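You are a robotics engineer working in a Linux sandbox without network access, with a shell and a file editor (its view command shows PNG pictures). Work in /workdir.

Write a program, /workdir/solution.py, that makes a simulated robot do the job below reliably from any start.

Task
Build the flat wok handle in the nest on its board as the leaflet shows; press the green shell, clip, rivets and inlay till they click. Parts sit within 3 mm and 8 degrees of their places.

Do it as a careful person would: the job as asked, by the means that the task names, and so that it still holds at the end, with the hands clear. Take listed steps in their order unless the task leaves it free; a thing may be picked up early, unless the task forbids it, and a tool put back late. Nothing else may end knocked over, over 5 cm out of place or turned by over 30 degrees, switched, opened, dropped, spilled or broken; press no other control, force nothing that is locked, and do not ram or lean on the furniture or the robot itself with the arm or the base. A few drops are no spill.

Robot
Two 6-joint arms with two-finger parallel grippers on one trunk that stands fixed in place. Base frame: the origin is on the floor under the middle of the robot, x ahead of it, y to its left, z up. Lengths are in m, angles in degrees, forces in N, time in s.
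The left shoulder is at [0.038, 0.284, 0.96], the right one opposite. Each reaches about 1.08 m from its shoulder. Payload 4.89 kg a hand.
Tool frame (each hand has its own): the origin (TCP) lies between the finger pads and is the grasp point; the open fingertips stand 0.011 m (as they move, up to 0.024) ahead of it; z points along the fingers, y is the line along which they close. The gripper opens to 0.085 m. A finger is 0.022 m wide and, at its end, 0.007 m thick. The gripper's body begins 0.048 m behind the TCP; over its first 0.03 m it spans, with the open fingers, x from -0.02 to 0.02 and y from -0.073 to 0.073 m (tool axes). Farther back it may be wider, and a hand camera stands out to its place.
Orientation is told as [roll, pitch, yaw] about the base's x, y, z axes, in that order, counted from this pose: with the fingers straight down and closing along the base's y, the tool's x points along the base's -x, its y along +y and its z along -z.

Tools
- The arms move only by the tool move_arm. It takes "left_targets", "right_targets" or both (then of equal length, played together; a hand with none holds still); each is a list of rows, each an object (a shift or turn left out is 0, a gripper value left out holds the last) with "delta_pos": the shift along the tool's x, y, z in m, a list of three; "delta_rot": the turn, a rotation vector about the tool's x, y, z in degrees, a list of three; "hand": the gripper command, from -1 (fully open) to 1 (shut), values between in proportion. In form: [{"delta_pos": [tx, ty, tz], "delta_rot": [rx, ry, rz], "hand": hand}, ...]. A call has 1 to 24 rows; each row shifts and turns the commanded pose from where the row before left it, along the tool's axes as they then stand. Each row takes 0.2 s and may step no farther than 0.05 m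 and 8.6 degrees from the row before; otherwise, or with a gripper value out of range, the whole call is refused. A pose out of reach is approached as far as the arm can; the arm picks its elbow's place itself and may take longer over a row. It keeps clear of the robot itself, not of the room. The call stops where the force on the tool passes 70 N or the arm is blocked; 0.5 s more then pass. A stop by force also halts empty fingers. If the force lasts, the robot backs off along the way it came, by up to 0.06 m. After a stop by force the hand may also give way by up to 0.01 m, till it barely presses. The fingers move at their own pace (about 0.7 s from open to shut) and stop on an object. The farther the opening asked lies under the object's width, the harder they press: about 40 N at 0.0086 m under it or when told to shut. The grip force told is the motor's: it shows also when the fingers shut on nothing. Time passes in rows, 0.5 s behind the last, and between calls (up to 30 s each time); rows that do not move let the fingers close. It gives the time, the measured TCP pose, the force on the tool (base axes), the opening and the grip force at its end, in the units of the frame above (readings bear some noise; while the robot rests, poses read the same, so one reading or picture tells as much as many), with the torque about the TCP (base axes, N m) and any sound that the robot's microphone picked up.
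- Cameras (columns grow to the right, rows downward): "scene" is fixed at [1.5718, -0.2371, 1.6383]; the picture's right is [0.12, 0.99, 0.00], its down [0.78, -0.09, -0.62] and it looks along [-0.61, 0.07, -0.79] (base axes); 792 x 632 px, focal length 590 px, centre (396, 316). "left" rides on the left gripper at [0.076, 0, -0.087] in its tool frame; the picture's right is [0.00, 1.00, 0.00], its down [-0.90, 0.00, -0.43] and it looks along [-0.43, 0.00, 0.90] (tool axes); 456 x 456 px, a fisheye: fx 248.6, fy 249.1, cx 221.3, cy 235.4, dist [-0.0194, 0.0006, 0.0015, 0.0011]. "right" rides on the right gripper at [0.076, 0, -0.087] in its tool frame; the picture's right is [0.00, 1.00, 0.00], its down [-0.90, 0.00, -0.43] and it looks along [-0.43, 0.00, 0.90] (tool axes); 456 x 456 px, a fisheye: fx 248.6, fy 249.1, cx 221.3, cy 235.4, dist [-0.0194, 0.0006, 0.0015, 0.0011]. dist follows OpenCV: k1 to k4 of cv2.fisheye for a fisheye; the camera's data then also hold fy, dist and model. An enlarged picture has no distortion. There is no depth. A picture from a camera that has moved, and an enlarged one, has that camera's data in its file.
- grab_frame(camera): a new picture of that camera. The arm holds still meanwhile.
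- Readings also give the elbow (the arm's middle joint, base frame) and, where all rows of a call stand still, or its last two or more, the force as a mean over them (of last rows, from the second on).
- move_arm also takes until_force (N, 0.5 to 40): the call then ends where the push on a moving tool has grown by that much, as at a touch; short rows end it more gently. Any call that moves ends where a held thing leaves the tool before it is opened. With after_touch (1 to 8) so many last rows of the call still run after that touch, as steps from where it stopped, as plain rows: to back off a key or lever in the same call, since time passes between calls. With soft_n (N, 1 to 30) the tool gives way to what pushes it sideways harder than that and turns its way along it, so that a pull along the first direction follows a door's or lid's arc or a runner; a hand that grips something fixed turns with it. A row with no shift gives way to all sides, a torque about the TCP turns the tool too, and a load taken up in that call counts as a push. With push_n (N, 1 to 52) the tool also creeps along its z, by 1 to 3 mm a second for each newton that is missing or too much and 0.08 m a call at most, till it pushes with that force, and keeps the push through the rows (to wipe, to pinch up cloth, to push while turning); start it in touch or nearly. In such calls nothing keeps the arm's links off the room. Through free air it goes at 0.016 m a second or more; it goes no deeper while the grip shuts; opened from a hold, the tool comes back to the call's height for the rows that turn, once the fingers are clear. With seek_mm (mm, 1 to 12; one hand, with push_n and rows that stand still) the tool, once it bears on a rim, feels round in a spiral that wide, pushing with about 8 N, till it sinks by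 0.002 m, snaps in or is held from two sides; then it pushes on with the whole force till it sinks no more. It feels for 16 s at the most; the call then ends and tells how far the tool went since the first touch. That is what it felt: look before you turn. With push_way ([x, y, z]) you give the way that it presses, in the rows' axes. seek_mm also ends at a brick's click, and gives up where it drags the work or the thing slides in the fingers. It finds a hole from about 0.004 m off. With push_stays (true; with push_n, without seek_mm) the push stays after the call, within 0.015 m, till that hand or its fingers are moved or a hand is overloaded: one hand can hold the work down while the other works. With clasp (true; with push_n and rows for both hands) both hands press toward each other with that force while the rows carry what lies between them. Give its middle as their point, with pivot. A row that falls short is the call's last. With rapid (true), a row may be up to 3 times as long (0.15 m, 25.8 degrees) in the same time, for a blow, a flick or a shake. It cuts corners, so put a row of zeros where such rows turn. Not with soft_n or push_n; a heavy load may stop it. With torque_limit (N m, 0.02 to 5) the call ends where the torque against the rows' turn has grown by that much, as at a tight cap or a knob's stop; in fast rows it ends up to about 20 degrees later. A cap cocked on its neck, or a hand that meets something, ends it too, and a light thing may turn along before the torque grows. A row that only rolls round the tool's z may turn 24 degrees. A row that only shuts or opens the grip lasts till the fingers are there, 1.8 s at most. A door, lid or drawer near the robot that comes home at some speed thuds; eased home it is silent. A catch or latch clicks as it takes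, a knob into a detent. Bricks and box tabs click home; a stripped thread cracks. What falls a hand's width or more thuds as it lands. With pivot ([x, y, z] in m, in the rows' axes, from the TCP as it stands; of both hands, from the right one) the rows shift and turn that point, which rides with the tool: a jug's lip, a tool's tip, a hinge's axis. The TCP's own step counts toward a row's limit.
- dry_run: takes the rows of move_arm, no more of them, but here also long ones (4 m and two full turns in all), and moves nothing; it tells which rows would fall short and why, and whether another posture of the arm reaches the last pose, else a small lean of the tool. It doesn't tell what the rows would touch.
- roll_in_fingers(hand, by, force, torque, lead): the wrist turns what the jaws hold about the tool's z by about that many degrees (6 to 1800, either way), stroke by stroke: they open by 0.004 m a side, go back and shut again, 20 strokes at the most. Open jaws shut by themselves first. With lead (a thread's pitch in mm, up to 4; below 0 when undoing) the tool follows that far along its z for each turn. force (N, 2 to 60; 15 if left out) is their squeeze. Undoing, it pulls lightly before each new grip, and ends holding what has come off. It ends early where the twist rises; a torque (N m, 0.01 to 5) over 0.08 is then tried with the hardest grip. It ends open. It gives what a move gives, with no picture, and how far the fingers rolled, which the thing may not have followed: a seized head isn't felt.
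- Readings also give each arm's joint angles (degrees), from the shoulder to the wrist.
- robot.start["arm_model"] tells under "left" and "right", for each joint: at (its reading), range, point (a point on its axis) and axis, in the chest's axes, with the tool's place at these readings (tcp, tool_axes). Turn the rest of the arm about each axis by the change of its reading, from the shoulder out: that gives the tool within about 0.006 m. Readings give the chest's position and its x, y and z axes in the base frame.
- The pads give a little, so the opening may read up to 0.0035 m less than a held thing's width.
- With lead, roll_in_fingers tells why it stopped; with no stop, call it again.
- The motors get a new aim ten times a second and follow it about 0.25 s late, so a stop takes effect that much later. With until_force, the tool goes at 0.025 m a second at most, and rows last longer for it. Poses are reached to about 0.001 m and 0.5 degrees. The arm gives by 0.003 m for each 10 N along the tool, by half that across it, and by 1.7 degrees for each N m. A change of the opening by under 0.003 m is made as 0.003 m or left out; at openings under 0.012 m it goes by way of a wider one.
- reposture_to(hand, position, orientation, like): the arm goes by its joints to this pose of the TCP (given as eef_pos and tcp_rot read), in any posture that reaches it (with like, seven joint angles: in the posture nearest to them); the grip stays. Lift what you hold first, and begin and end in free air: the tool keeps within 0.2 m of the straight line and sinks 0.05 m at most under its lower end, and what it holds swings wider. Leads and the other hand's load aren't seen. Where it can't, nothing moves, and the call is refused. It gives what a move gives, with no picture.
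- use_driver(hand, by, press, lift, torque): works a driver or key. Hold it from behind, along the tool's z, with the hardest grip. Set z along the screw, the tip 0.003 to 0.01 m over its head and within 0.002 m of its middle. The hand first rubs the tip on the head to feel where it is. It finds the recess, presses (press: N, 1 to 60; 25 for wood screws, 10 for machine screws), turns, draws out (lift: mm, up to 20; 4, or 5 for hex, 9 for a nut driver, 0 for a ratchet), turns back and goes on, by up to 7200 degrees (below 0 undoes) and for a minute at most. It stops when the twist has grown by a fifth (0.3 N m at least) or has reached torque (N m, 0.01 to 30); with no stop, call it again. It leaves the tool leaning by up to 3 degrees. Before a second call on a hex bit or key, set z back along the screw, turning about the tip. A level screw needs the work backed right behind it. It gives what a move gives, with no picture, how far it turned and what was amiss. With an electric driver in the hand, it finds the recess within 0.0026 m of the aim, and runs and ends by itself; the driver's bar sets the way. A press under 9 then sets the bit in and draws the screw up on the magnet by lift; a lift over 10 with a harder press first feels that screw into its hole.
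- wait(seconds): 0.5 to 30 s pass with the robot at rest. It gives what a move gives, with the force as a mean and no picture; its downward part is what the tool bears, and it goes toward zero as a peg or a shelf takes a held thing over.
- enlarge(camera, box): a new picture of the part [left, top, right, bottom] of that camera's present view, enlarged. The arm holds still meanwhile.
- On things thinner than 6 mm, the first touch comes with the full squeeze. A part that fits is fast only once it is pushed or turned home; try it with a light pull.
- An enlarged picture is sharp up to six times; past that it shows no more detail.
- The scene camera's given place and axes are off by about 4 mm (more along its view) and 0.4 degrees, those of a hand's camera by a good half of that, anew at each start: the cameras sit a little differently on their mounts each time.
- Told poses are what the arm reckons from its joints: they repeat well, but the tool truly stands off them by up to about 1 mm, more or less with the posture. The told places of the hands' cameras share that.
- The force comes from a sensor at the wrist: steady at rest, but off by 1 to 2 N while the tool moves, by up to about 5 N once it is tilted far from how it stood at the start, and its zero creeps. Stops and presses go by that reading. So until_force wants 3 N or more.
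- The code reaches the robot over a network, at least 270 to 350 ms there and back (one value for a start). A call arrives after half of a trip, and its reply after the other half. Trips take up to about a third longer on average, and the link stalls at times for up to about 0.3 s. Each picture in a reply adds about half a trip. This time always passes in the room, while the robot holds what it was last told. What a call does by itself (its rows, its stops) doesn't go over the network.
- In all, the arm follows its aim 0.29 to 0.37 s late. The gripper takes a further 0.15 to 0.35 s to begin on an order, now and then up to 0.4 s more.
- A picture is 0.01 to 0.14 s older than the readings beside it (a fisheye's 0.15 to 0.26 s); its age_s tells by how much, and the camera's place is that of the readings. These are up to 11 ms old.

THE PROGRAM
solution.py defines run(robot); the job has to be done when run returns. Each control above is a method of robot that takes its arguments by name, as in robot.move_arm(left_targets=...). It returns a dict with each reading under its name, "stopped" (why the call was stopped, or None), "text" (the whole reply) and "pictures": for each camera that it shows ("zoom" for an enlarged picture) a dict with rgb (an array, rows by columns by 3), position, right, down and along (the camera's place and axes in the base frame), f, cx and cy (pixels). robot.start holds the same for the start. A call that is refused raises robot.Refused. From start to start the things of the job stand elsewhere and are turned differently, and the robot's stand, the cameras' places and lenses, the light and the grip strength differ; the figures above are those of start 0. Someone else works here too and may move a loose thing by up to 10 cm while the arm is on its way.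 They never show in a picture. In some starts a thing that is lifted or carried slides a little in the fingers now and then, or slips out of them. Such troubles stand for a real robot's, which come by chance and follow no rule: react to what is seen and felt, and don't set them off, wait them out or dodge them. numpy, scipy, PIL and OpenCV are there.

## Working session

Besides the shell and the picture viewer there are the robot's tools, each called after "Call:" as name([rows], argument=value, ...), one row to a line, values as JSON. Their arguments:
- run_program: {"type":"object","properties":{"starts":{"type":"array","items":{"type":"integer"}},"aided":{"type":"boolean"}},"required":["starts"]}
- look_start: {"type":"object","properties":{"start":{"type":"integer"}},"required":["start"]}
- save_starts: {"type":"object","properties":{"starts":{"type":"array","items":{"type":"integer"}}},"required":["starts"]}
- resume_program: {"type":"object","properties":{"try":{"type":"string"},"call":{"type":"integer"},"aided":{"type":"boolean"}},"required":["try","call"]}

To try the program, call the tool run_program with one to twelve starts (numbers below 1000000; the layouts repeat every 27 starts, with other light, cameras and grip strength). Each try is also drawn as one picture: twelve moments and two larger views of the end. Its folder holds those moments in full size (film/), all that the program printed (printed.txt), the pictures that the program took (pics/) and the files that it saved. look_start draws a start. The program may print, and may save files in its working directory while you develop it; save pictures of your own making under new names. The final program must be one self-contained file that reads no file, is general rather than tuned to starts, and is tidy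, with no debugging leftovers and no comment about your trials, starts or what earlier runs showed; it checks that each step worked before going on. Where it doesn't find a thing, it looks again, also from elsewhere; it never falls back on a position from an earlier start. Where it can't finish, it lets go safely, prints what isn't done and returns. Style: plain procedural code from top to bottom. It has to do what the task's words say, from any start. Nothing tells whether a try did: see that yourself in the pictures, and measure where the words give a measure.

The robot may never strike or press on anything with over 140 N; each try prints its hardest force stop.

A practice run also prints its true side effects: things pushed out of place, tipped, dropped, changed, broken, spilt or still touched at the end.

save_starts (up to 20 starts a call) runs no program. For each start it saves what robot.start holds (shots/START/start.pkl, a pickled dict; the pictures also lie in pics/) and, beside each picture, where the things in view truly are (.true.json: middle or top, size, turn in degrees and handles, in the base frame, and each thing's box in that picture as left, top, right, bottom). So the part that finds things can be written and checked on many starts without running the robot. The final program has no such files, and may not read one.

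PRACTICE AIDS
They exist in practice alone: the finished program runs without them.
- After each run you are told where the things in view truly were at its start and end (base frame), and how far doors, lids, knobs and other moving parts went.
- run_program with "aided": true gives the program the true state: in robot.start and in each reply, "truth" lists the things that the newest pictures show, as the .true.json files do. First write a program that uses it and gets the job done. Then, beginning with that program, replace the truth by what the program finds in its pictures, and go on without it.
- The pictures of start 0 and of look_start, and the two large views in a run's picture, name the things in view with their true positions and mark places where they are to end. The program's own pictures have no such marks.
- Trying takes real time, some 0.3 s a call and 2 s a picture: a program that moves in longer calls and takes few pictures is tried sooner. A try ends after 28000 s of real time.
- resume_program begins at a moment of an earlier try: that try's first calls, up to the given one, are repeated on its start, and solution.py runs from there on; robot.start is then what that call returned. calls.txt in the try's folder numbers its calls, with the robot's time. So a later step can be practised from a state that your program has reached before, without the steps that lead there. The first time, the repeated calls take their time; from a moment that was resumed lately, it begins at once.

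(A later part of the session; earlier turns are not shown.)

```bash
cd /workdir && wc -l src/*.py && cat src/f_find.py
```

```text
  196 src/a_geom.py
   80 src/b_models.py
  232 src/c_fit.py
  366 src/d_arm.py
  136 src/e_board.py
  249 src/f_find.py
  155 src/g_plan.py
  569 src/h_work.py
 1983 total


# ---------------------------------------------------------------- finding the loose parts

# How each kind can lie: the turn that lays it so, and the span of headings that look different.
USUAL_RESTS = {'inlay': [(turn(X, 0), 180)], 'green': [(turn(X, 0), 360)], 'white': [(turn(X, 0), 180)],
               'balance': [(turn(X, 0), 180)], 'tang': [(turn(X, 0), 360)],
               'clip': [(turn(Y, 90), 360), (turn(X, 0), 180)], 'liner': [(turn(X, 0), 1), (turn(Y, 90), 360)],
               'rivet': [(turn(Y, 94), 360), (turn(Y, 67), 360), (turn(Y, 180), 1)]}
OTHER_RESTS = {'inlay': [(turn(X, 180), 180), (turn(X, 90), 180)],
               'green': [(turn(X, a), 360) for a in (180, 90, -90)],
               'white': [(turn(X, 90), 180), (turn(Y, 90), 180)], 'balance': [(turn(X, 90), 180), (turn(Y, 90), 180)],
               'tang': [(turn(Y, -20) @ turn(X, 180), 360), (turn(Y, -90), 360),
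                        (turn(X, 46), 360), (turn(X, -46), 360)],
               'clip': [(turn(X, 180), 180), (turn(X, 90), 360)], 'liner': [(turn(X, 180), 1)], 'rivet': []}
# The support from which a part counts as found, in the order in which the parts are best told apart.
FOUND = {'inlay': 0.5, 'green': 0.28, 'liner': 0.42, 'rivet': 0.37,
         'white': 0.48, 'tang': 0.37, 'balance': 0.4, 'clip': 0.48}
ROUND, TWO_WAY, HALF_TURN = ('liner', 'rivet'), ('white', 'balance', 'clip', 'inlay'), turn(Z, 180)
MIDDLE = {kind: (model['vertices'].min(0) + model['vertices'].max(0)) / 2 for kind, model in MODELS.items()}
RADIUS = {kind: np.linalg.norm(model['vertices'] - MIDDLE[kind], axis=1).max() for kind, model in MODELS.items()}
BENCH_LOW, BENCH_HIGH = np.array([-345, -150]), np.array([295, 165])
FAR_LOW, FAR_HIGH = np.array([-620, -150]), np.array([380, 260])
ROUND_HANDLE = NEST[:2, 3] - [111, 36], NEST[:2, 3] + [99, 36]
STATIONS = ((-0.45, -0.25, 1), (0.3, -0.3, 1)), ((-0.3, 0.15, 1), (0, -0.6, 1))
FAR_AREAS = [(np.array([x0, FAR_LOW[1]]), np.array([x1, FAR_HIGH[1]]), STATIONS[k])
             for x0, x1, k in ((-430, -60, 0), (-80, FAR_HIGH[0], 1), (FAR_LOW[0], -400, 0))]


def middle_of(kind, T):
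    return apply(T, MIDDLE[kind])


def turned_about(point, axis, degrees):
    return shift(*point) @ turn(axis, degrees) @ shift(*-point)


def others_than(name):
    return {other: T for other, T in STATE['poses'].items() if other != name}


def height_of(kind, T):
    """How far the part's lowest point is over the board."""
    return on_board(apply(T, MODELS[kind]['vertices']))[:, 2].min()


def lowered_to(kind, T, level):
    """T, raised or lowered till the part's lowest point is at that height over the board."""
    return shift(0, 0, level - height_of(kind, T)) @ T


def dropped(kind, T):
    """T, raised or lowered till the part touches the board or the bench."""
    return shift(0, 0, -heights_above(GROUND_MAP, apply(T, MODELS[kind]['edges'][:, :3])).min()) @ T


def levelled(kind, T):
    """T, turned about the part's middle into the nearest ways in which it can lie on a level top."""
    up = T[2, :3]
    ups = np.array([rest[2, :3] for rest, _ in USUAL_RESTS[kind] + OTHER_RESTS[kind]])
    if kind in ROUND:
        ups = np.c_[np.outer(np.hypot(ups[:, 0], ups[:, 1]), unit(up[:2])), ups[:, 2]]
    elif kind in TWO_WAY:
        ups = np.unique(np.round(np.vstack([ups, ups * [-1, -1, 1]]), 6), axis=0)
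    nearest = ups[np.argmax(ups @ up)]
    return [turned_about(middle_of(kind, T), np.cross(now, Z), angle_between(now, Z)) @ T
            for now in ups[angle_between(ups, nearest) < 30] @ T[:3, :3].T]


def either_way_up(kind, poses):
    """The poses, and for a part whose outline is the same upside down also these."""
    return poses + [T @ turn(X, 180) for T in poses if kind in ('liner', 'inlay')]


def examine(kind, T, views, off, twist, doubt=0.5):
    """The pose of a part that lies within about off mm and twist degrees of T, and the support for it."""
    model, flats, middle = MODELS[kind], levelled(kind, T), on_board(middle_of(kind, T))
    beyond = np.abs(middle[:2]) - BOARD_HALF
    possible = {0: beyond.max() < off + 2, -BOARD_THICKNESS: beyond.max() > -off}
    starts = [lowered_to(kind, flat, level) for flat in flats for level in possible if possible[level]]
    if kind == 'inlay' and dropped(kind, flats[0])[2, 3] > starts[0][2, 3] + 1:
        starts.append(dropped(kind, flats[0]))
    best, score = best_of(settle(model, start, views, (off, off, 0.3, 0.3, 0.3, twist))
                          for start in either_way_up(kind, starts))
    rim = -off < beyond.max() < RADIUS[kind] + off or -8 < beyond.max() < 0
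    if rim or score < doubt:
        outward = STATE['board'][:3, :2] @ (np.sign(middle[:2]) * (beyond == beyond.max()))
        leaning = [dropped(kind, turned_about(middle_of(kind, T), np.cross(Z, outward), tilt) @ flats[0])
                   for tilt in (15, 30)]
        for start in [T] + (leaning if rim else []):
            pose, tilted = settle(model, start, views, (off, off, 3, 7, 7, twist), tries=5)
            tilted -= 0.04 + 0.02 * max(abs(dropped(kind, pose)[2, 3] - pose[2, 3]) - 2, 0)
            if tilted > score:
                best, score = pose, tilted
    if kind == 'green':
        ends_swapped = [best @ shift(x, 0, 0) @ HALF_TURN for x in (0, 26)]
        return best_of([(best, score)] + [settle(model, pose, views, (2, 2, 0.3, 0.3, 0.3, 1), tries=2)
                                          for pose in ends_swapped])
    if kind == 'inlay':
        by_stripes = [best @ shift(STRIPE_PITCH * k, 0, 0) for k in range(-4, 5)]
        best = max(by_stripes, key=lambda pose: support(model, pose, views, 1.2))
        return settle(model, best, views, (1, 1, 0.3, 0.3, 0.3, 1), tries=1)
    return best, score


def free_spots(name, low, high):
    """A grid of places on the board and bench (board frame), and which of them no other part is known to take."""
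    low, high = np.maximum(low, FAR_LOW), np.minimum(high, FAR_HIGH)
    x, y = np.meshgrid(np.arange(low[0], high[0], 3), np.arange(low[1], high[1], 3), indexing='ij')
    beside_board = (np.abs(x) >= BOARD_HALF[0]) | (np.abs(y) >= BOARD_HALF[1])
    spots = np.stack([x, y, -BOARD_THICKNESS * beside_board], -1)
    others = height_map(solids_of(others_than(name)))
    return spots, heights_above(others, apply(STATE['board'], spots)) > 0


def lies_of(kind, rests):
    """The part's poses in these rests at all headings, with its middle at the origin."""
    return [turn(Z, heading) @ rest @ shift(*-MIDDLE[kind])
            for rest, span in rests for heading in np.arange(0, span, min(300 / RADIUS[kind], 20))]


def sweep_score(kind, sums):
    return sums[0] / (sums[1] + 2 * RADIUS[kind])


def proposals(name, views, low, high, rests, count, lean=None):
    """The poses between two corners (board frame) where the views look most like the part.

    With lean, the part is tilted that way, as it is where it lies half on the board and half on the bench.
    """
    kind = kind_of(name)
    model, (grid, free) = MODELS[kind], free_spots(name, low, high)
    if lean is not None:
        grid[..., 2] = -BOARD_THICKNESS
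    spots = apply(STATE['board'], grid[free])
    sights, coloured = [], np.zeros(len(spots), bool)
    for view in views:
        pixels, eye = project(view, spots + 8 * Z), camera_pose(view)[:3, 3]
        inside = np.flatnonzero(in_picture(view, pixels, 0))
        inside = inside[~hidden(spots[inside], eye, view['screens'])]
        if len(inside):
            size = int((13 if kind == 'clip' else 6) * view['f'] / np.linalg.norm(spots[inside].mean(0) - eye))
            patches = cv2.GaussianBlur(likeness(view, model['colour']), (0, 0), 1)
            patches = cv2.dilate(patches, np.ones((2 * size + 1,) * 2, np.uint8))
            coloured[inside] |= sample(patches, pixels[inside, None])[:, 0] > 0.4
            sights.append((view, inside))
    sights = [(view, inside[coloured[inside]]) for view, inside in sights if coloured[inside].any()]
    if not sights or not rests:
        return []
    axes = STATE['board'] if lean is None else STATE['board'] @ lean
    lies = [shift(*-axes[:3, 3]) @ lowered_to(kind, axes @ lie, 0) for lie in lies_of(kind, rests)]
    best, turns = np.full(len(spots), -np.inf), np.zeros(len(spots), int)
    for i, lie in enumerate(lies):
        sums = np.zeros((2, len(spots)))
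        for view, inside in sights:
            centre = spots[inside].mean(0)
            sums[:, inside] += sweep(model, shift(*centre) @ lie, view, spots[inside] - centre, 1.8, 40)
        scores = np.where(coloured, sweep_score(kind, sums), -np.inf)
        turns[scores > best], best = i, np.maximum(best, scores)
    table, index = np.full(free.shape, -np.inf), np.zeros(free.shape, int)
    table[free], index[free] = best, np.arange(len(spots))
    return [shift(*spots[index[cell]]) @ lies[turns[index[cell]]]
            for cell in peaks(table, count, 4) if table[cell] > 0.75 * table.max()]


def views_of(kind, T, views):
    return [view for view in views if in_picture(view, project(view, apply(T, MODELS[kind]['vertices']))).mean() > 0.3]


def ranked(name, fits):
    """The fits with the best first, but for those that lie on another part of that colour."""
    kind = kind_of(name)
    taken = np.reshape([middle_of(kind_of(other), T) for other, T in others_than(name).items()
                        if MODELS[kind_of(other)]['colour'] == MODELS[kind]['colour']], (-1, 3))
    fits = [(T, score) for T, score in fits if (np.linalg.norm(taken - middle_of(kind, T), axis=1) > 9).all()]
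    return sorted(fits, key=lambda result: -result[1])


def fits_from(name, starts, views):
    kind = kind_of(name)
    return ranked(name, [examine(kind, T, views_of(kind, T, views), 3, 10, 0.3) for T in starts])


def search(name, views, low, high):
    """Likely poses of the part in the views between two corners (board frame) with their support, the best first."""
    kind = kind_of(name)
    fits = fits_from(name, proposals(name, views, low, high, USUAL_RESTS[kind], 3), views)
    if best_of(fits)[1] < FOUND[kind] + 0.05:
        more = proposals(name, views, low, high, OTHER_RESTS[kind], 2)
        for outward in (X, -X, Y, -Y):
            edge, half = outward[:2] * (BOARD_HALF + 3), np.where(outward[:2], 15, BOARD_HALF + 15)
            more += proposals(name, views, np.maximum(low, edge - half), np.minimum(high, edge + half),
                              USUAL_RESTS[kind][:1], 1, turn(np.cross(Z, outward), 22))
        fits += fits_from(name, more, views)
    for view in views:
        view.update(likeness={}, maps={})
    return ranked(name, fits)


def search_heap(name, views, low, high):
    """Likely poses, the best first, of a part that lies on or leans against things between two corners of the board."""
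    kind, board = kind_of(name), STATE['board']
    model, heights = MODELS[kind], survey_map(others_than(name))['exact']
    centre, (x, y) = np.r_[(low + high) / 2, 25], (high - low) / 2
    offsets = np.mgrid[-x:x + 1:3, -y:y + 1:3, :1].reshape(3, -1).T @ board[:3, :3].T
    tilts = [np.eye(4)] + [turn(axis, angle) for axis in circle(0, 0, 0, 1, 8) for angle in (24, 48)]
    guesses, points = [], model['edges'][::len(model['edges']) // 50, :3]
    for tilt, lie in product(tilts, lies_of(kind, USUAL_RESTS[kind] + OTHER_RESTS[kind])):
        T = board @ shift(*centre) @ tilt @ lie
        resting = offsets - heights_above(heights, offsets[:, None] + apply(T, points)).min(1)[:, None] * Z
        scores = sweep_score(kind, sum(sweep(model, T, view, resting, 1.8, 40) for view in views))
        guesses.append((shift(*resting[np.argmax(scores)]) @ T, scores.max()))
    starts = either_way_up(kind, [T for T, _ in ranked(name, guesses)[:10]])
    fits = [settle(model, T, views, (3, 3, 4, 14, 14, 10)) for T in starts]
    return ranked(name, [(T, score) for T, score in fits if heights_above(heights, apply(T, points)).min() > -4])


def bench_views(low, high, stations):
    """Views that cover the bench between two corners (board frame) from each of the stations."""
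    board, views = STATE['board'], []
    centre = apply(board, [*(low + high) / 2, 0])
    hand = 'left' if centre[1] > 150 else 'right'
    counts = np.ceil((high - low) / 245).astype(int)
    size = (high - low) / counts
    for toward in stations:
        look_from(hand, centre, toward, 430, rays=(0, 8), facing=board[:3, 1])
        for tile in np.ndindex(*counts):
            (x0, y0), (x1, y1) = low + size * tile - 4, low + size * tile + size + 4
            views.append(take_view(hand, apply(board, box(x0, x1, y0, y1, 0, 0))))
    return views


def handle_views():
    handle, views = STATE['poses']['lower'], []
    for toward in ((-0.3, -0.3, 1), (0.3, 0.1, 1)):
        look_from('right', handle[:3, 3], toward, 240)
        views.append(take_view('right', apply(handle, SHELL_BOX), 35))
    return views


def survey(names):
    """Finds roughly where these parts lie."""
    views = bench_views(BENCH_LOW, BENCH_HIGH, STATIONS[0])
    for name in names:
        STATE['poses'].pop(name, None)
    for name in sorted(names, key=lambda name: list(FOUND).index(kind_of(name))):
        T, score = best_of(search(name, views, BENCH_LOW, BENCH_HIGH))
        if score > 0.2:
            STATE['poses'][name] = T
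```

```bash
cd /workdir && cat src/h_work.py
```

```text
# ---------------------------------------------------------------- the steps of the leaflet

# Each part's place on the lower shell, in the leaflet's order.
PLACES = {'tang': shift(-63.3, 0, 4.1), 'white': shift(-50.8, 0, 12.75), 'balance': shift(7.2, 0, 11.1),
          'liner': shift(66.1, 0, 13.7), 'green': shift(0, 0, 9), 'clip': shift(-76.8, 0, 14.4),
          'rivet 1': shift(-64.05, 0, 23.4), 'rivet 2': shift(-38.05, 0, 23.4), 'inlay': shift(13, 0, 26.4)}
TITLES = {'tang': 'bracket tang', 'white': 'white heat block', 'balance': 'balance block', 'liner': 'brass hole liner',
          'green': 'green upper shell', 'clip': 'steel neck clip', 'rivet 1': 'first rivet', 'rivet 2': 'second rivet',
          'inlay': 'red grip inlay'}
# How far above its place a part can first meet something, and from where on it is surely guided.
ENTRY = {'tang': (10.5, 6), 'white': (7.6, 4), 'balance': (4.5, 2.2), 'liner': (4.5, 2.2), 'green': (9.5, 4),
         'clip': (20, 10), 'rivet': (8, 3), 'inlay': (2, 2.5)}
# The height over its origin at which a part is pressed.
PRESSED_AT = {'green': 14.4, 'clip': 10.9, 'rivet': 6.65, 'inlay': 3}
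# How far above its place a part that clicks may be let go.
LET_GO_ABOVE = {'green': 1, 'clip': 1, 'rivet': 3, 'inlay': 1.5}
STAND_OFF, SHELL_WIDTH = 45, 36


def place_of(name):
    return STATE['poses']['lower'] @ PLACES[name]


def held_pose(hand):
    return STATE['aim'][hand] @ STATE['load']['pose']


def screened(views, name):
    """The views, with what the other parts and the load hide left out."""
    things = [(kind_of(other), T) for other, T in others_than(name).items()]
    if STATE['load'] is not None and STATE['load']['name'] != name:
        things.append((STATE['load']['kind'], held_pose(STATE['load']['hand'])))
    centre = STATE['poses'][name][:3, 3]
    screens = [planes @ inv(T) - [0, 0, 0, 0.4 * (kind != 'lower')] for kind, T in things
               if np.linalg.norm(T[:3, 3] - centre) < 160 and kind not in ('lower', 'green')
               for planes in MODELS[kind]['planes']]
    screens += [planes @ inv(T) for kind, T in things if kind == 'green' for planes in MODELS[kind]['planes'][:1]]
    return [dict(view, screens=view['screens'] + screens) for view in views]


def move_handle(move):
    """Notes that the handle has moved; if farther than its nest lets it, the board has slid with all that is on it."""
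    poses, built = STATE['poses'], ['lower'] + STATE['done']
    for name in built:
        poses[name] = move @ poses[name]
    if not is_near(poses['lower'], STATE['board'] @ NEST, 3, 2):
        slide = poses['lower'] @ inv(STATE['board'] @ NEST)
        for name in poses.keys() - built:
            if (np.abs(on_board(middle_of(kind_of(name), poses[name]))[:2]) < BOARD_HALF).all():
                poses[name] = slide @ poses[name]
        set_board(poses['lower'])


def refit_handle(views, play):
    """Finds the handle within about play mm; gives the views lined up with it, or None if they don't show it there."""
    base = 'green' if 'green' in STATE['done'] else 'lower'
    model, old, clear = MODELS[base], STATE['poses'][base], screened(views, base)
    spread = np.array([play, max(play, 1.5), 0.1, 0.1, 0.1, max(play / 4, 0.6)])
    T, score = settle(model, old, clear, spread, tries=int(3 + play))
    if score < (0.2 if play < 10 else 0.3):
        return None
    T, mended = fit(model, T, clear, stiffness_of(T, spread), (1, 0.7, 0.5), old, 0.5 if len(views) > 1 else 0.01)
    move_handle(on_level(T) @ inv(on_level(old)))
    return [dict(view, told=lined_up['told']) for view, lined_up in zip(views, mended)]


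def over_handle(name):
    x, y, _ = apply(inv(STATE['poses']['lower']), middle_of(kind_of(name), STATE['poses'][name]))
    return bool(abs(x) < 95 and abs(y) < 22)


def sunk(name, T):
    """Whether the part would be deeper in the handle than it can get."""
    _, y, z = apply(inv(place_of(name)) @ T, MIDDLE[kind_of(name)]) - MIDDLE[kind_of(name)]
    return abs(y) < 12 and z < -4


def close_views(name):
    """Two close views of where the part is thought to be; where that is on the handle, the handle is found anew."""
    kind = kind_of(name)
    centre, views, of_handle = middle_of(kind, STATE['poses'][name]), [], []
    x, y, _ = apply(inv(STATE['poses']['lower']), centre)
    behind_handle = abs(x) < 110 and 15 < y < 42
    stations = [(along, 0.15 if behind_handle else -0.35, 1) for along in (-0.45, 0.45)]
    hand = min(SIDE, key=lambda hand: 3 * (hand != STATE['busy']) + sum(
        min(viewpoint(hand, centre, STATE['board'][:3, :3] @ toward, 190)[1], 20) for toward in stations))
    for toward in stations:
        look_from(hand, centre, toward, 190)
        views.append(take_view(hand, apply(STATE['poses'][name], MODELS[kind]['vertices']), 28))
        if over_handle(name) and kind != 'green':
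            of_handle.append(take_view(hand, apply(STATE['poses']['lower'], SHELL_BOX), 14))
    if not of_handle:
        return views
    if refit_handle(of_handle, 6) is None:
        refit_handle(handle_views(), 30)
    return refit_handle(views, 0.7) or views


def confirm(name, again=True):
    """Says whether a close look finds the part where it is thought to be; one that is well off is looked at again."""
    kind, views = kind_of(name), close_views(name)
    T = expected = STATE['poses'][name]
    if over_handle(name):
        views = screened(views, name)
        starts = [T, min(alike(kind, place_of(name)), key=lambda pose: turn_between(pose, T))]
        fits = ranked(name, [settle(MODELS[kind], pose, views, (3, 3, 4, 6, 6, 5)) for pose in starts])
        T, score = best_of(result for result in fits if not sunk(name, result[0]))
        if score < FOUND[kind] + 0.05:
            T, score = best_of([(T, score + 0.03)] + search_heap(name, views, *ROUND_HANDLE))
    else:
        middle = on_board(middle_of(kind, T))[:2]
        T, score = examine(kind, T, views, 4, 10)
        if kind in ROUND or score < FOUND[kind] + 0.05:
            T, score = best_of([(T, score)] + search(name, views, middle - 25, middle + 25))
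        if 0.15 < score < FOUND[kind] + 0.05:
            middle = on_board(middle_of(kind, T))[:2]
            leaning = search_heap(name, screened(views, name), middle - 18, middle + 18)
            T, score = best_of([(T, score)] + [(pose, seen - 0.04) for pose, seen in leaning])
    if score < FOUND[kind] * (0.75 if over_handle(name) else 1):
        return False
    STATE['poses'][name] = T
    if again and np.linalg.norm(middle_of(kind, T) - middle_of(kind, expected)) > 12:
        return confirm(name, False)
    return True


def locate(name):
    """Finds the part's exact pose: where it was last seen, else near there, on the handle or anywhere on the bench."""
    areas = [(BENCH_LOW, BENCH_HIGH, STATIONS[0]), 'handle', (BENCH_LOW, BENCH_HIGH, STATIONS[1]), *FAR_AREAS]
    if name in STATE['poses']:
        if confirm(name):
            return
        on_handle = over_handle(name)
        middle = on_board(middle_of(kind_of(name), STATE['poses'].pop(name)))[:2]
        areas = [(middle - 120, middle + 120, STATIONS[0])] + ['handle'] * on_handle + areas
    for area in areas:
        if area == 'handle':
            fits = search_heap(name, handle_views(), *ROUND_HANDLE)
        else:
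            fits = search(name, bench_views(*area), *area[:2])
        for T, score in fits[:2]:
            STATE['poses'][name] = T
            if score > 0.2 and confirm(name):
                return
            del STATE['poses'][name]
    raise Missing('it was not found')


def creep(hand, goal, force, slow):
    """Moves straight to the goal, slowly over the last so many mm, till something is touched; gives the mm left."""
    start = STATE['aim'][hand]
    way = start[:3, 3] - goal[:3, 3]
    length = np.linalg.norm(way)
    stops = np.linspace(min(slow, length), 0, int(min(slow, length) / 1.2) + 2)
    poses = [shift(*left * unit(way)) @ goal for left in stops[int(slow >= length):]]
    if follow(hand, poses, 12, until_force=force):
        return 0
    return float((STATE['aim'][hand][:3, 3] - goal[:3, 3]) @ unit(way))


def nudge(hand, way):
    return follow(hand, [shift(*way) @ STATE['aim'][hand]])


def still_held():
    load = STATE['load']
    return not load['lost'] and (load['width'] < 6 or jaw_gap(load['hand']) > load['width'] - 4.5)


def let_go(hand, opening):
    """Opens the fingers, notes where the load was left, and backs away from it."""
    load = STATE['load']
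    if load is not None:
        STATE['poses'][load['name']] = held_pose(hand)
        if not still_held() and not over_handle(load['name']):
            STATE['poses'][load['name']] = dropped(load['kind'], levelled(load['kind'], held_pose(hand))[0])
        STATE['load'] = None
    set_opening(hand, opening)
    nudge(hand, 35 * unit(Z - STATE['aim'][hand][:3, 2]))


def pick_up(name, plan):
    """Takes the part as planned, after a last look from just above it."""
    hand, kind = plan['hand'], kind_of(name)
    model, grip = MODELS[kind], plan['aside'] @ plan['grip']
    set_opening(hand, plan['opening'])
    travel(hand, plan['from'] @ grip @ shift(0, 0, -STAND_OFF))
    views = screened([take_view(hand, apply(plan['from'], model['vertices']), 10)], name)
    T, score = settle(model, plan['from'], views, (2.2, 2.2, 0.8, 0.3, 0.3, 2))
    STATE['tried'].append(plan['from'] @ grip)
    if score < 0.45 * FOUND[kind] or np.linalg.norm(T[:3, 3] - plan['from'][:3, 3]) > 4:
        raise Trouble('it is no longer where it was seen')
    STATE['poses'][name] = T
    follow(hand, [T @ grip @ shift(0, 0, -STAND_OFF + 12)])
    left = creep(hand, T @ grip, 5, 9)
    if left > 3:
        raise Trouble('a finger met something on its way down')
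    if STATE['reading']['stopped']:
        nudge(hand, (0.8 + tip_ahead(plan['width']) - tip_ahead(plan['opening'])) * Z)
        left += 1
    set_opening(hand, max(plan['width'] - 9, 0))
    pose = inv(plan['grip'] @ shift(0, 0, -left))
    STATE['load'] = {'name': name, 'kind': kind, 'hand': hand, 'width': plan['width'], 'pose': pose, 'gripped': pose,
                     'taken at': STATE['aim'][hand], 'opening': plan['opening'], 'lost': False}
    del STATE['poses'][name]
    if not still_held() or jaw_gap(hand) > plan['width'] + 3 or not nudge(hand, 14 * Z):
        raise Trouble('the fingers did not get hold of it')
    STATE['tried'].pop()


def refit_load(view):
    """Finds how the load sits in the fingers; it has slid in them only if it clearly shows elsewhere in the picture.

    The pads let a part slide far more readily than turn, so a turn needs the more support the larger it is.
    """
    load = STATE['load']
    model, tool = MODELS[load['kind']], STATE['aim'][load['hand']]
    gripped, tilt = tool @ load['gripped'], 0.5 if load['kind'] == 'rivet' else 3
    T, score = settle(model, gripped, [view], (2, 0.3, 0.4, 0.5, tilt, 0.5), tool)
    slides = [settle(model, gripped, [view], (2.5, 0.5, 6, 1, k * tilt, 1), tool, tries)
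              for k, tries in ((0.5, 5), (4, 12))]
    slid, better = best_of((pose, seen - 0.015 * max(turn_between(gripped, pose) - 1.5, 0)) for pose, seen in slides)
    before, after = (apply(pose, model['vertices']) for pose in (gripped, slid))
    in_sight = np.linalg.norm(cross(after - before, unit(before - camera_pose(view)[:3, 3])), axis=1).max()
    if better > score + 0.07 and in_sight > 1.5:
        T, score, load['gripped'] = slid, better, inv(tool) @ slid
    if score < 0.2:
        raise Trouble('it is not seen in the fingers')
    load['pose'] = inv(tool) @ T


def tool_for(goal):
    """The tool's pose that has the load at the goal pose, if the arm stays clear of the bench there."""
    load = STATE['load']
    tool = goal @ inv(load['pose'])
    if arm_clearance(load['hand'], tool, FIXED_MAP) < 3:
        raise Trouble('it has turned too far in the fingers')
    return tool


def bring(goal, height):
    """Carries the load to so many mm over the goal pose, and looks at both."""
    load = STATE['load']
    hand, vertices = load['hand'], MODELS[load['kind']]['vertices']
    travel(hand, shift(0, 0, height) @ goal @ inv(load['pose']))
    view = take_view(hand, np.vstack([apply(held_pose(hand), vertices), apply(goal, vertices)]), 18)
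    refit_load(view)
    return view


def set_down(plan):
    """Puts the load down on the board, for a better grasp."""
    hand = plan['hand']
    bring(plan['to'], 25)
    above = tool_for(shift(0, 0, 15) @ plan['to'])
    follow(hand, [above])
    creep(hand, shift(0, 0, -18) @ above, 4, 10)
    let_go(hand, plan['opening'])


def look_past_load(hand):
    """Sees where the handle is from beside it, for a load that hides it from above."""
    shell, load = STATE['poses']['lower'], STATE['load']
    above = shift(0, 0, 75) @ place_of(load['name']) @ inv(load['pose'])
    tools = np.array([above @ shift(back, side, 0) for back in (-25, 0) for side in (60, -60)])
    costs = solve_arm(hand, tools)['cost'] + [0, 0.1, 1, 1.1]
    if np.isfinite(costs.min()):
        travel(hand, tools[np.argmin(costs)])
        refit_handle([take_view(hand, apply(shell, SHELL_BOX), 5)], 6)


def line_up(place):
    """Brings the load to a pose in the handle's frame, by what the camera shows of both."""
    load = STATE['load']
    hand = load['hand']
    wanted = tool_for(STATE['poses']['lower'] @ place)
    follow(hand, [shift(0, 0, max(STATE['aim'][hand][2, 3] - wanted[2, 3], 0)) @ wanted, wanted])
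    for _ in range(3):
        view = take_view(hand, apply(held_pose(hand), MODELS[load['kind']]['vertices']), 22)
        refit_load(view)
        if load['kind'] != 'green':
            refit_handle([view], 0.7)
        goal = STATE['poses']['lower'] @ place
        if is_near(held_pose(hand), goal, 2.5, 0.8):
            error = (goal - held_pose(hand))[:3, 3] * [1, 1, 0]
            if np.abs(error).max() > 0.55:
                nudge(hand, np.round(error))
            return
        follow(hand, [tool_for(goal)])


def lower_load(hand, level):
    """Lowers the load till it touches, 1 mm under that level at most; gives how far above the level it is."""
    height = held_pose(hand)[2, 3] - level
    return creep(hand, shift(0, 0, -height - 1) @ STATE['aim'][hand], 7, height + 1) - 1


def feel_for_seat(hand, level):
    """Lets the load, which bears on a rim, feel round for its way in; gives how far above the level it ends."""
    before = held_pose(hand)[2, 3] - level
    send(hand, [{}] * 2, push_n=9, seek_mm=3, push_way=(-STATE['aim'][hand][2, :3]).tolist())
    STATE['aim'][hand] = tool_pose(hand)
    left = held_pose(hand)[2, 3] - level
    return lower_load(hand, level) if 2.5 < left < before - 5 else left


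def straddle(hand, clip):
    """Takes the clip's legs past the handle's edges: rolled for the first, drawn against that edge, and levelled.

    Feeling round on the edge instead would roll the handle out of its nest.
    """
    ways = []
    for s in (1, -1):
        rolled = turned_about(np.array([0, s * 18.45, -10.9]), X, -10 * s)
        steps = [shift(0, 1.6 * s, 0) @ rolled, shift(0, 1.6 * s, -6.5) @ rolled, shift(0, -0.9 * s, -6.5) @ rolled,
                 shift(0, -0.9 * s, -6.5), shift(0, 0, -8)]
        ways.append(clip @ steps @ inv(STATE['load']['pose']))
    costs = [solve_arm(hand, way)['cost'].max() - min(arm_clearance(hand, way[1], FIXED_MAP), 30) for way in ways]
    follow(hand, ways[np.argmin(costs)], 2, until_force=6)


def insert(name, plan):
    """Lowers the load into its place on the handle."""
    hand, kind = plan['hand'], kind_of(name)
    entry, guided = ENTRY[kind]
    place = inv(STATE['poses']['lower']) @ plan['to']
    if kind == 'green':
        look_past_load(hand)
        travel(hand, shift(0, 0, entry + 25) @ STATE['poses']['lower'] @ place @ inv(STATE['load']['pose']))
    elif refit_handle([bring(plan['to'], entry + 25)], 1.5) is None:
        raise Trouble('the handle is not where it was')
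    for dx, dy in ((0, 0), (0, 1), (0, -1), (1.2, 0), (-1.2, 0)):
        line_up(shift(dx, dy, entry + 4) @ place)
        if kind == 'clip':
            straddle(hand, STATE['poses']['lower'] @ shift(dx, dy, entry + 4) @ place)
        left = lower_load(hand, plan['to'][2, 3])
        if guided <= left < entry + 3 and kind != 'clip' and still_held():
            left = feel_for_seat(hand, plan['to'][2, 3])
        if not still_held():
            raise Trouble('it slipped out of the fingers')
        if left < guided:
            return let_go(hand, plan['release'])
        nudge(hand, max(entry + 4 - left, 2) * Z)
    raise Trouble('it does not go into its place')


def spare_spots(name):
    """Places on the board (its frame) with much room round them."""
    free = np.abs(survey_map(others_than(name))['exact']) < 0.5
    room = cv2.distanceTransform(np.uint8(free), cv2.DIST_L2, 3)
    x, y = np.indices(room.shape) + MAP_CORNER[:, None, None]
    score = np.minimum(room, RADIUS[kind_of(name)] + 35) - 0.03 * np.hypot(x, y + 10)
    return [np.r_[cell + MAP_CORNER, 0] for cell in peaks(np.where(free, score, -np.inf), 2, 50)]


def spare_poses(name):
    """Lists of poses on the board from which the part is easier to grip, the best list first.

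    A rivet gives the fingers a deep hold for setting it upright only where it lies on its rim and its tip.
    """
    kind = kind_of(name)
    spots = [STATE['board'] @ shift(*spot) @ turn(Z, way) for spot in spare_spots(name) for way in range(0, 360, 30)]
    spins = (np.eye(4), HALF_TURN) if kind in ROUND else (np.eye(4),)
    sideways = [rest for rest, _ in USUAL_RESTS[kind] + OTHER_RESTS[kind] if abs(rest[2, 2]) < 0.75]
    best, others = ([turn(Y, 68)], [turn(Y, 94), turn(Y, 115)]) if kind == 'rivet' else ([np.eye(4)], sideways)
    best, others = ([lowered_to(kind, spot @ rest @ shift(*-MIDDLE[kind]), 0) @ spin
                     for spot, rest, spin in product(spots, rests, spins)] for rests in (best, others))
    handy = [[T for T in poses if T[2, 2] > 0.9 or angle_between(T[:3, 2] * [1, 1, 0], -X) < 62]
             for poses in (best, others)]
    return [handy[0], best, handy[1], others] if kind == 'rivet' else [best, handy[1], others]


def drag(name):
    """Draws a part that cannot be gripped to where it has more room, with the shut fingertips on its top."""
    kind, maps = kind_of(name), survey_map(others_than(name))
    points = apply(STATE['poses'][name], MODELS[kind]['edges'][:, :3])
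    top, bottom = points[points[:, 2] > points[:, 2].max() - 1].mean(0), height_of(kind, STATE['poses'][name])
    room = cv2.distanceTransform(np.uint8((maps['exact'] < bottom + 2) & (maps['exact'] > -20)), cv2.DIST_L2, 3)
    gains = [(min(map_at(room, points + 5 * way).min(), 4) + min(map_at(room, points + 14 * way).min(), 12)
              - 0.1 * np.linalg.norm(on_board(top + 14 * way)[:2]), way) for way in circle(0, 0, 0, 1)]
    way = max(gains, key=lambda gain: gain[0])[1]
    start, stroke = (top - 4 * way, 16 * way) if kind in ROUND else (top, 25 * way)
    tools, tip = VIEW_AXES.copy(), box(-11, 11, -6.5, 6.5, tip_ahead(0), tip_ahead(0))
    for tool in tools:
        corners = apply(tool, tip)
        tool[:3, 3] = start - corners[corners[:, 2] < corners[:, 2].min() + 1].mean(0)
    own = (angle_between(tools[:, :3, 2], -Z) / 15) ** 2 + 3 * (tools[:, :3, 1] @ way) ** 2
    costs = np.array([solve_arm(hand, tools)['cost'] + own + (hand != STATE['busy']) for hand in SIDE])
    for h, i in zip(*np.unravel_index(np.argsort(costs, None)[:np.isfinite(costs).sum()], costs.shape)):
        hand, ends = list(SIDE)[h], (tools[i], shift(*stroke) @ tools[i])
        if all(heights_above(maps['near'], apply(T, hand_points(0)[0])).min() > 0.8
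               and body_cost(hand, T, 0, maps) < 9 for T in ends):
            break
    else:
        raise Trouble('there is no way to grip it')
    set_opening(hand, 0)
    travel(hand, shift(0, 0, 14) @ tools[i])
    creep(hand, shift(0, 0, -2) @ tools[i], 3, 10)
    follow(hand, [shift(*stroke) @ STATE['aim'][hand]], 2, push_n=4)
    STATE['aim'][hand] = tool_pose(hand)
    STATE['poses'][name] = shift(*stroke * (0.5 if kind in ROUND else 1)) @ STATE['poses'][name]
    nudge(hand, 30 * Z)


def move_part(name, limit):
    """Takes the part to its place, or else to where it can be gripped for that, at a cost under the limit."""
    kind, best = kind_of(name), None
    aims = [(-1, alike(kind, place_of(name)), LET_GO_ABOVE.get(kind, 0.3))]
    aims += [(rank, goals, 1) for rank, goals in enumerate(spare_poses(name))]
    for (rank, goals, short), aside in product(aims, (0, 3.7 if kind in ROUND else 1.2)):
        toll = (8 + 4 * rank + 15 * (rank >= STATE['detour']) if rank >= 0 else 0) + 6 * (aside > 0)
        plan = choose_grasp(name, goals, short, aside, min(limit - toll, 35)) if toll < limit else None
        if plan is not None:
            best, limit = dict(plan, rank=rank), plan['cost'] + toll
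    if best is None and over_handle(name):
        raise Trouble('there is no way to grip it')
    if best is None:
        return drag(name)
    pick_up(name, best)
    if best['rank'] < 0:
        return insert(name, best)
    set_down(best)
    STATE['detour'] = best['rank']


def deviation(name):
    """How far the part is from its place: sideways and upward (mm), and turned (degrees)."""
    kind, T, place = kind_of(name), STATE['poses'][name], place_of(name)
    off = middle_of(kind, T) - middle_of(kind, place)
    turned = angle_between(T[:3, 2], place[:3, 2])
    if kind not in ROUND:
        turned = min(turn_between(pose, T) for pose in alike(kind, place))
    return np.hypot(*off[:2]), off[2], turned


def square_up():
    """Pinches both shells at the neck, so that the green one lies flush on the lower one and the clip will fit."""
    maps = survey_map({name: T for name, T in STATE['poses'].items() if not over_handle(name)})
    tools = np.array([STATE['poses']['lower'] @ shift(x, 0, 3 + tip_ahead(SHELL_WIDTH)) @ DOWN
                      for x in (-58, -48, -68)])
    costs, rooms = finger_costs(tools, finger_outlines(SHELL_WIDTH), maps, PICK_COSTS)
    costs = costs + reach_costs(tools, 10) + np.array([hand != STATE['busy'] for hand in SIDE])[:, None, None]
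    if np.isfinite(costs.min()):
        h, flip, i = np.unravel_index(np.argmin(costs), costs.shape)
        hand, tool, opening = list(SIDE)[h], tools[i] @ turn(Z, 180 * flip), SHELL_WIDTH + 2 * rooms[i]
        set_opening(hand, opening)
        travel(hand, shift(0, 0, 35) @ tool)
        if creep(hand, tool, 5, 24) < 2.5:
            set_opening(hand, SHELL_WIDTH - 9)
        let_go(hand, opening)


def press(name):
    """Presses the part home with the shut fingertips, harder if it does not click.

    The arm strays outward as it gives under the load, so the push leans a little toward the shoulder.
    """
    kind = kind_of(name)
    if kind == 'green':
        square_up()
    top = apply(STATE['poses'][name], PRESSED_AT[kind] * Z)
    heading = STATE['poses']['lower'][:3, :3]
    tools = np.array([shift(*top) @ frame(*heading.T, ORIGIN) @ turn(Z, yaw) @ DOWN @ shift(0, 0, -tip_ahead(0))
                      for yaw in ((0, 180) if kind in ('green', 'inlay') else (0, 90, 180, 270))])
    costs = {(hand, i): cost + (hand != STATE['busy']) + np.abs(solve_arm(hand, tools[i])['angles'][3]) / 200
             for hand in SIDE for i, cost in enumerate(solve_arm(hand, tools)['cost'])}
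    hand, i = min(costs, key=costs.get)
    set_opening(hand, 0)
    travel(hand, shift(0, 0, 14) @ tools[i])
    creep(hand, shift(0, 0, -4) @ tools[i], 4, 10)
    way = unit(0.12 * unit((STATE['shoulder'][hand] - top) * [1, 1, 0]) - Z) @ tools[i, :3, :3]
    for force in (24, 38):
        if not STATE['clicked']:
            send(hand, [{}] * 8, push_n=force, push_way=way.tolist())
    STATE['aim'][hand] = tool_pose(hand)
    nudge(hand, 30 * Z)


def put_back(load):
    """Lowers the load till it rests: where it was taken, else on a free spot of the board, else where it is."""
    hand, taken = load['hand'], load['taken at']
    part = taken @ load['pose']
    middle = middle_of(load['kind'], part)
    spots = [lowered_to(load['kind'], shift(*apply(STATE['board'], spot) - middle) @ part, 0)
             for spot in spare_spots(load['name'])]
    for rest in [part] + spots:
        try:
            travel(hand, shift(0, 0, 20) @ rest @ inv(load['pose']))
        except Trouble:
            if not still_held():
                return
            continue
        creep(hand, shift(0, 0, -2) @ rest @ inv(load['pose']), 4, 12)
        return
    creep(hand, shift(0, 0, BENCH_HEIGHT - held_pose(hand)[2, 3] - 20) @ STATE['aim'][hand], 4, 0)


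def recover():
    """Brings the busy hand back to free air, with its load put down."""
    hand, load = STATE['busy'], STATE['load']
    if hand is None:
        return
    if load is not None and still_held() and not is_near(STATE['aim'][hand], load['taken at'], 3, 3):
        put_back(load)
    let_go(hand, STATE['opening'][hand] if load is None else load['opening'])


def fit_part(name):
    """Does one step of the leaflet, and sees that it is done."""
    kind, presses, troubles, misses = kind_of(name), 0, 0, 0
    STATE.update(clicked=False, tried=[], detour=np.inf)
    for attempt in range(16):
        try:
            if troubles == 2:
                troubles = 0
                refit_handle(handle_views(), 30)
                survey([other for other in PLACES if other not in STATE['done'] + [name]])
            locate(name)
            sideways, upward, turned = deviation(name)
            if STATE['clicked'] and sideways < 8 and upward < 4 and turned < 12:
                return
            STATE['clicked'] = False
            if kind not in PRESSED_AT and sideways < 2.2 and upward < 1.5 and turned < 5:
                return
            if kind in PRESSED_AT and sideways < 2.2 and upward < 7 and turned < 8 and presses < 2:
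                presses += 1
                press(name)
            else:
                presses = 0
                move_part(name, 32 if attempt % 3 < 2 else 60)
        except Trouble as trouble:
            print('The %s: %s.' % (TITLES[name], trouble))
            troubles, misses = troubles + 1, misses + isinstance(trouble, Missing)
            recover()
            if misses == 3:
                break
    raise Trouble('the %s could not be fitted' % TITLES[name])


def note_done(name):
    """From the green shell on, the handle is known by that shell, which hides the lower one."""
    STATE['done'].append(name)
    if name == 'green':
        STATE['poses']['lower'] = on_level(STATE['poses']['green'])
        STATE['poses']['green'] = place_of('green')


def run(robot):
    begin(robot)
    try:
        park('left')
        far_view = find_shell()
        calibrate('left', [])
        set_board(calibrate('right', [far_view]))
        survey(PLACES)
        for name in PLACES:
            fit_part(name)
            note_done(name)
    except Trouble as trouble:
        missing = ', '.join(TITLES[name] for name in PLACES if name not in STATE['done'])
        print('Stopped: %s. Not done: %s.' % (trouble, missing))
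        recover()
    if STATE['busy'] is not None:
        try:
            park(STATE['busy'])
        except Trouble:
            nudge(STATE['busy'], 100 * Z)
```

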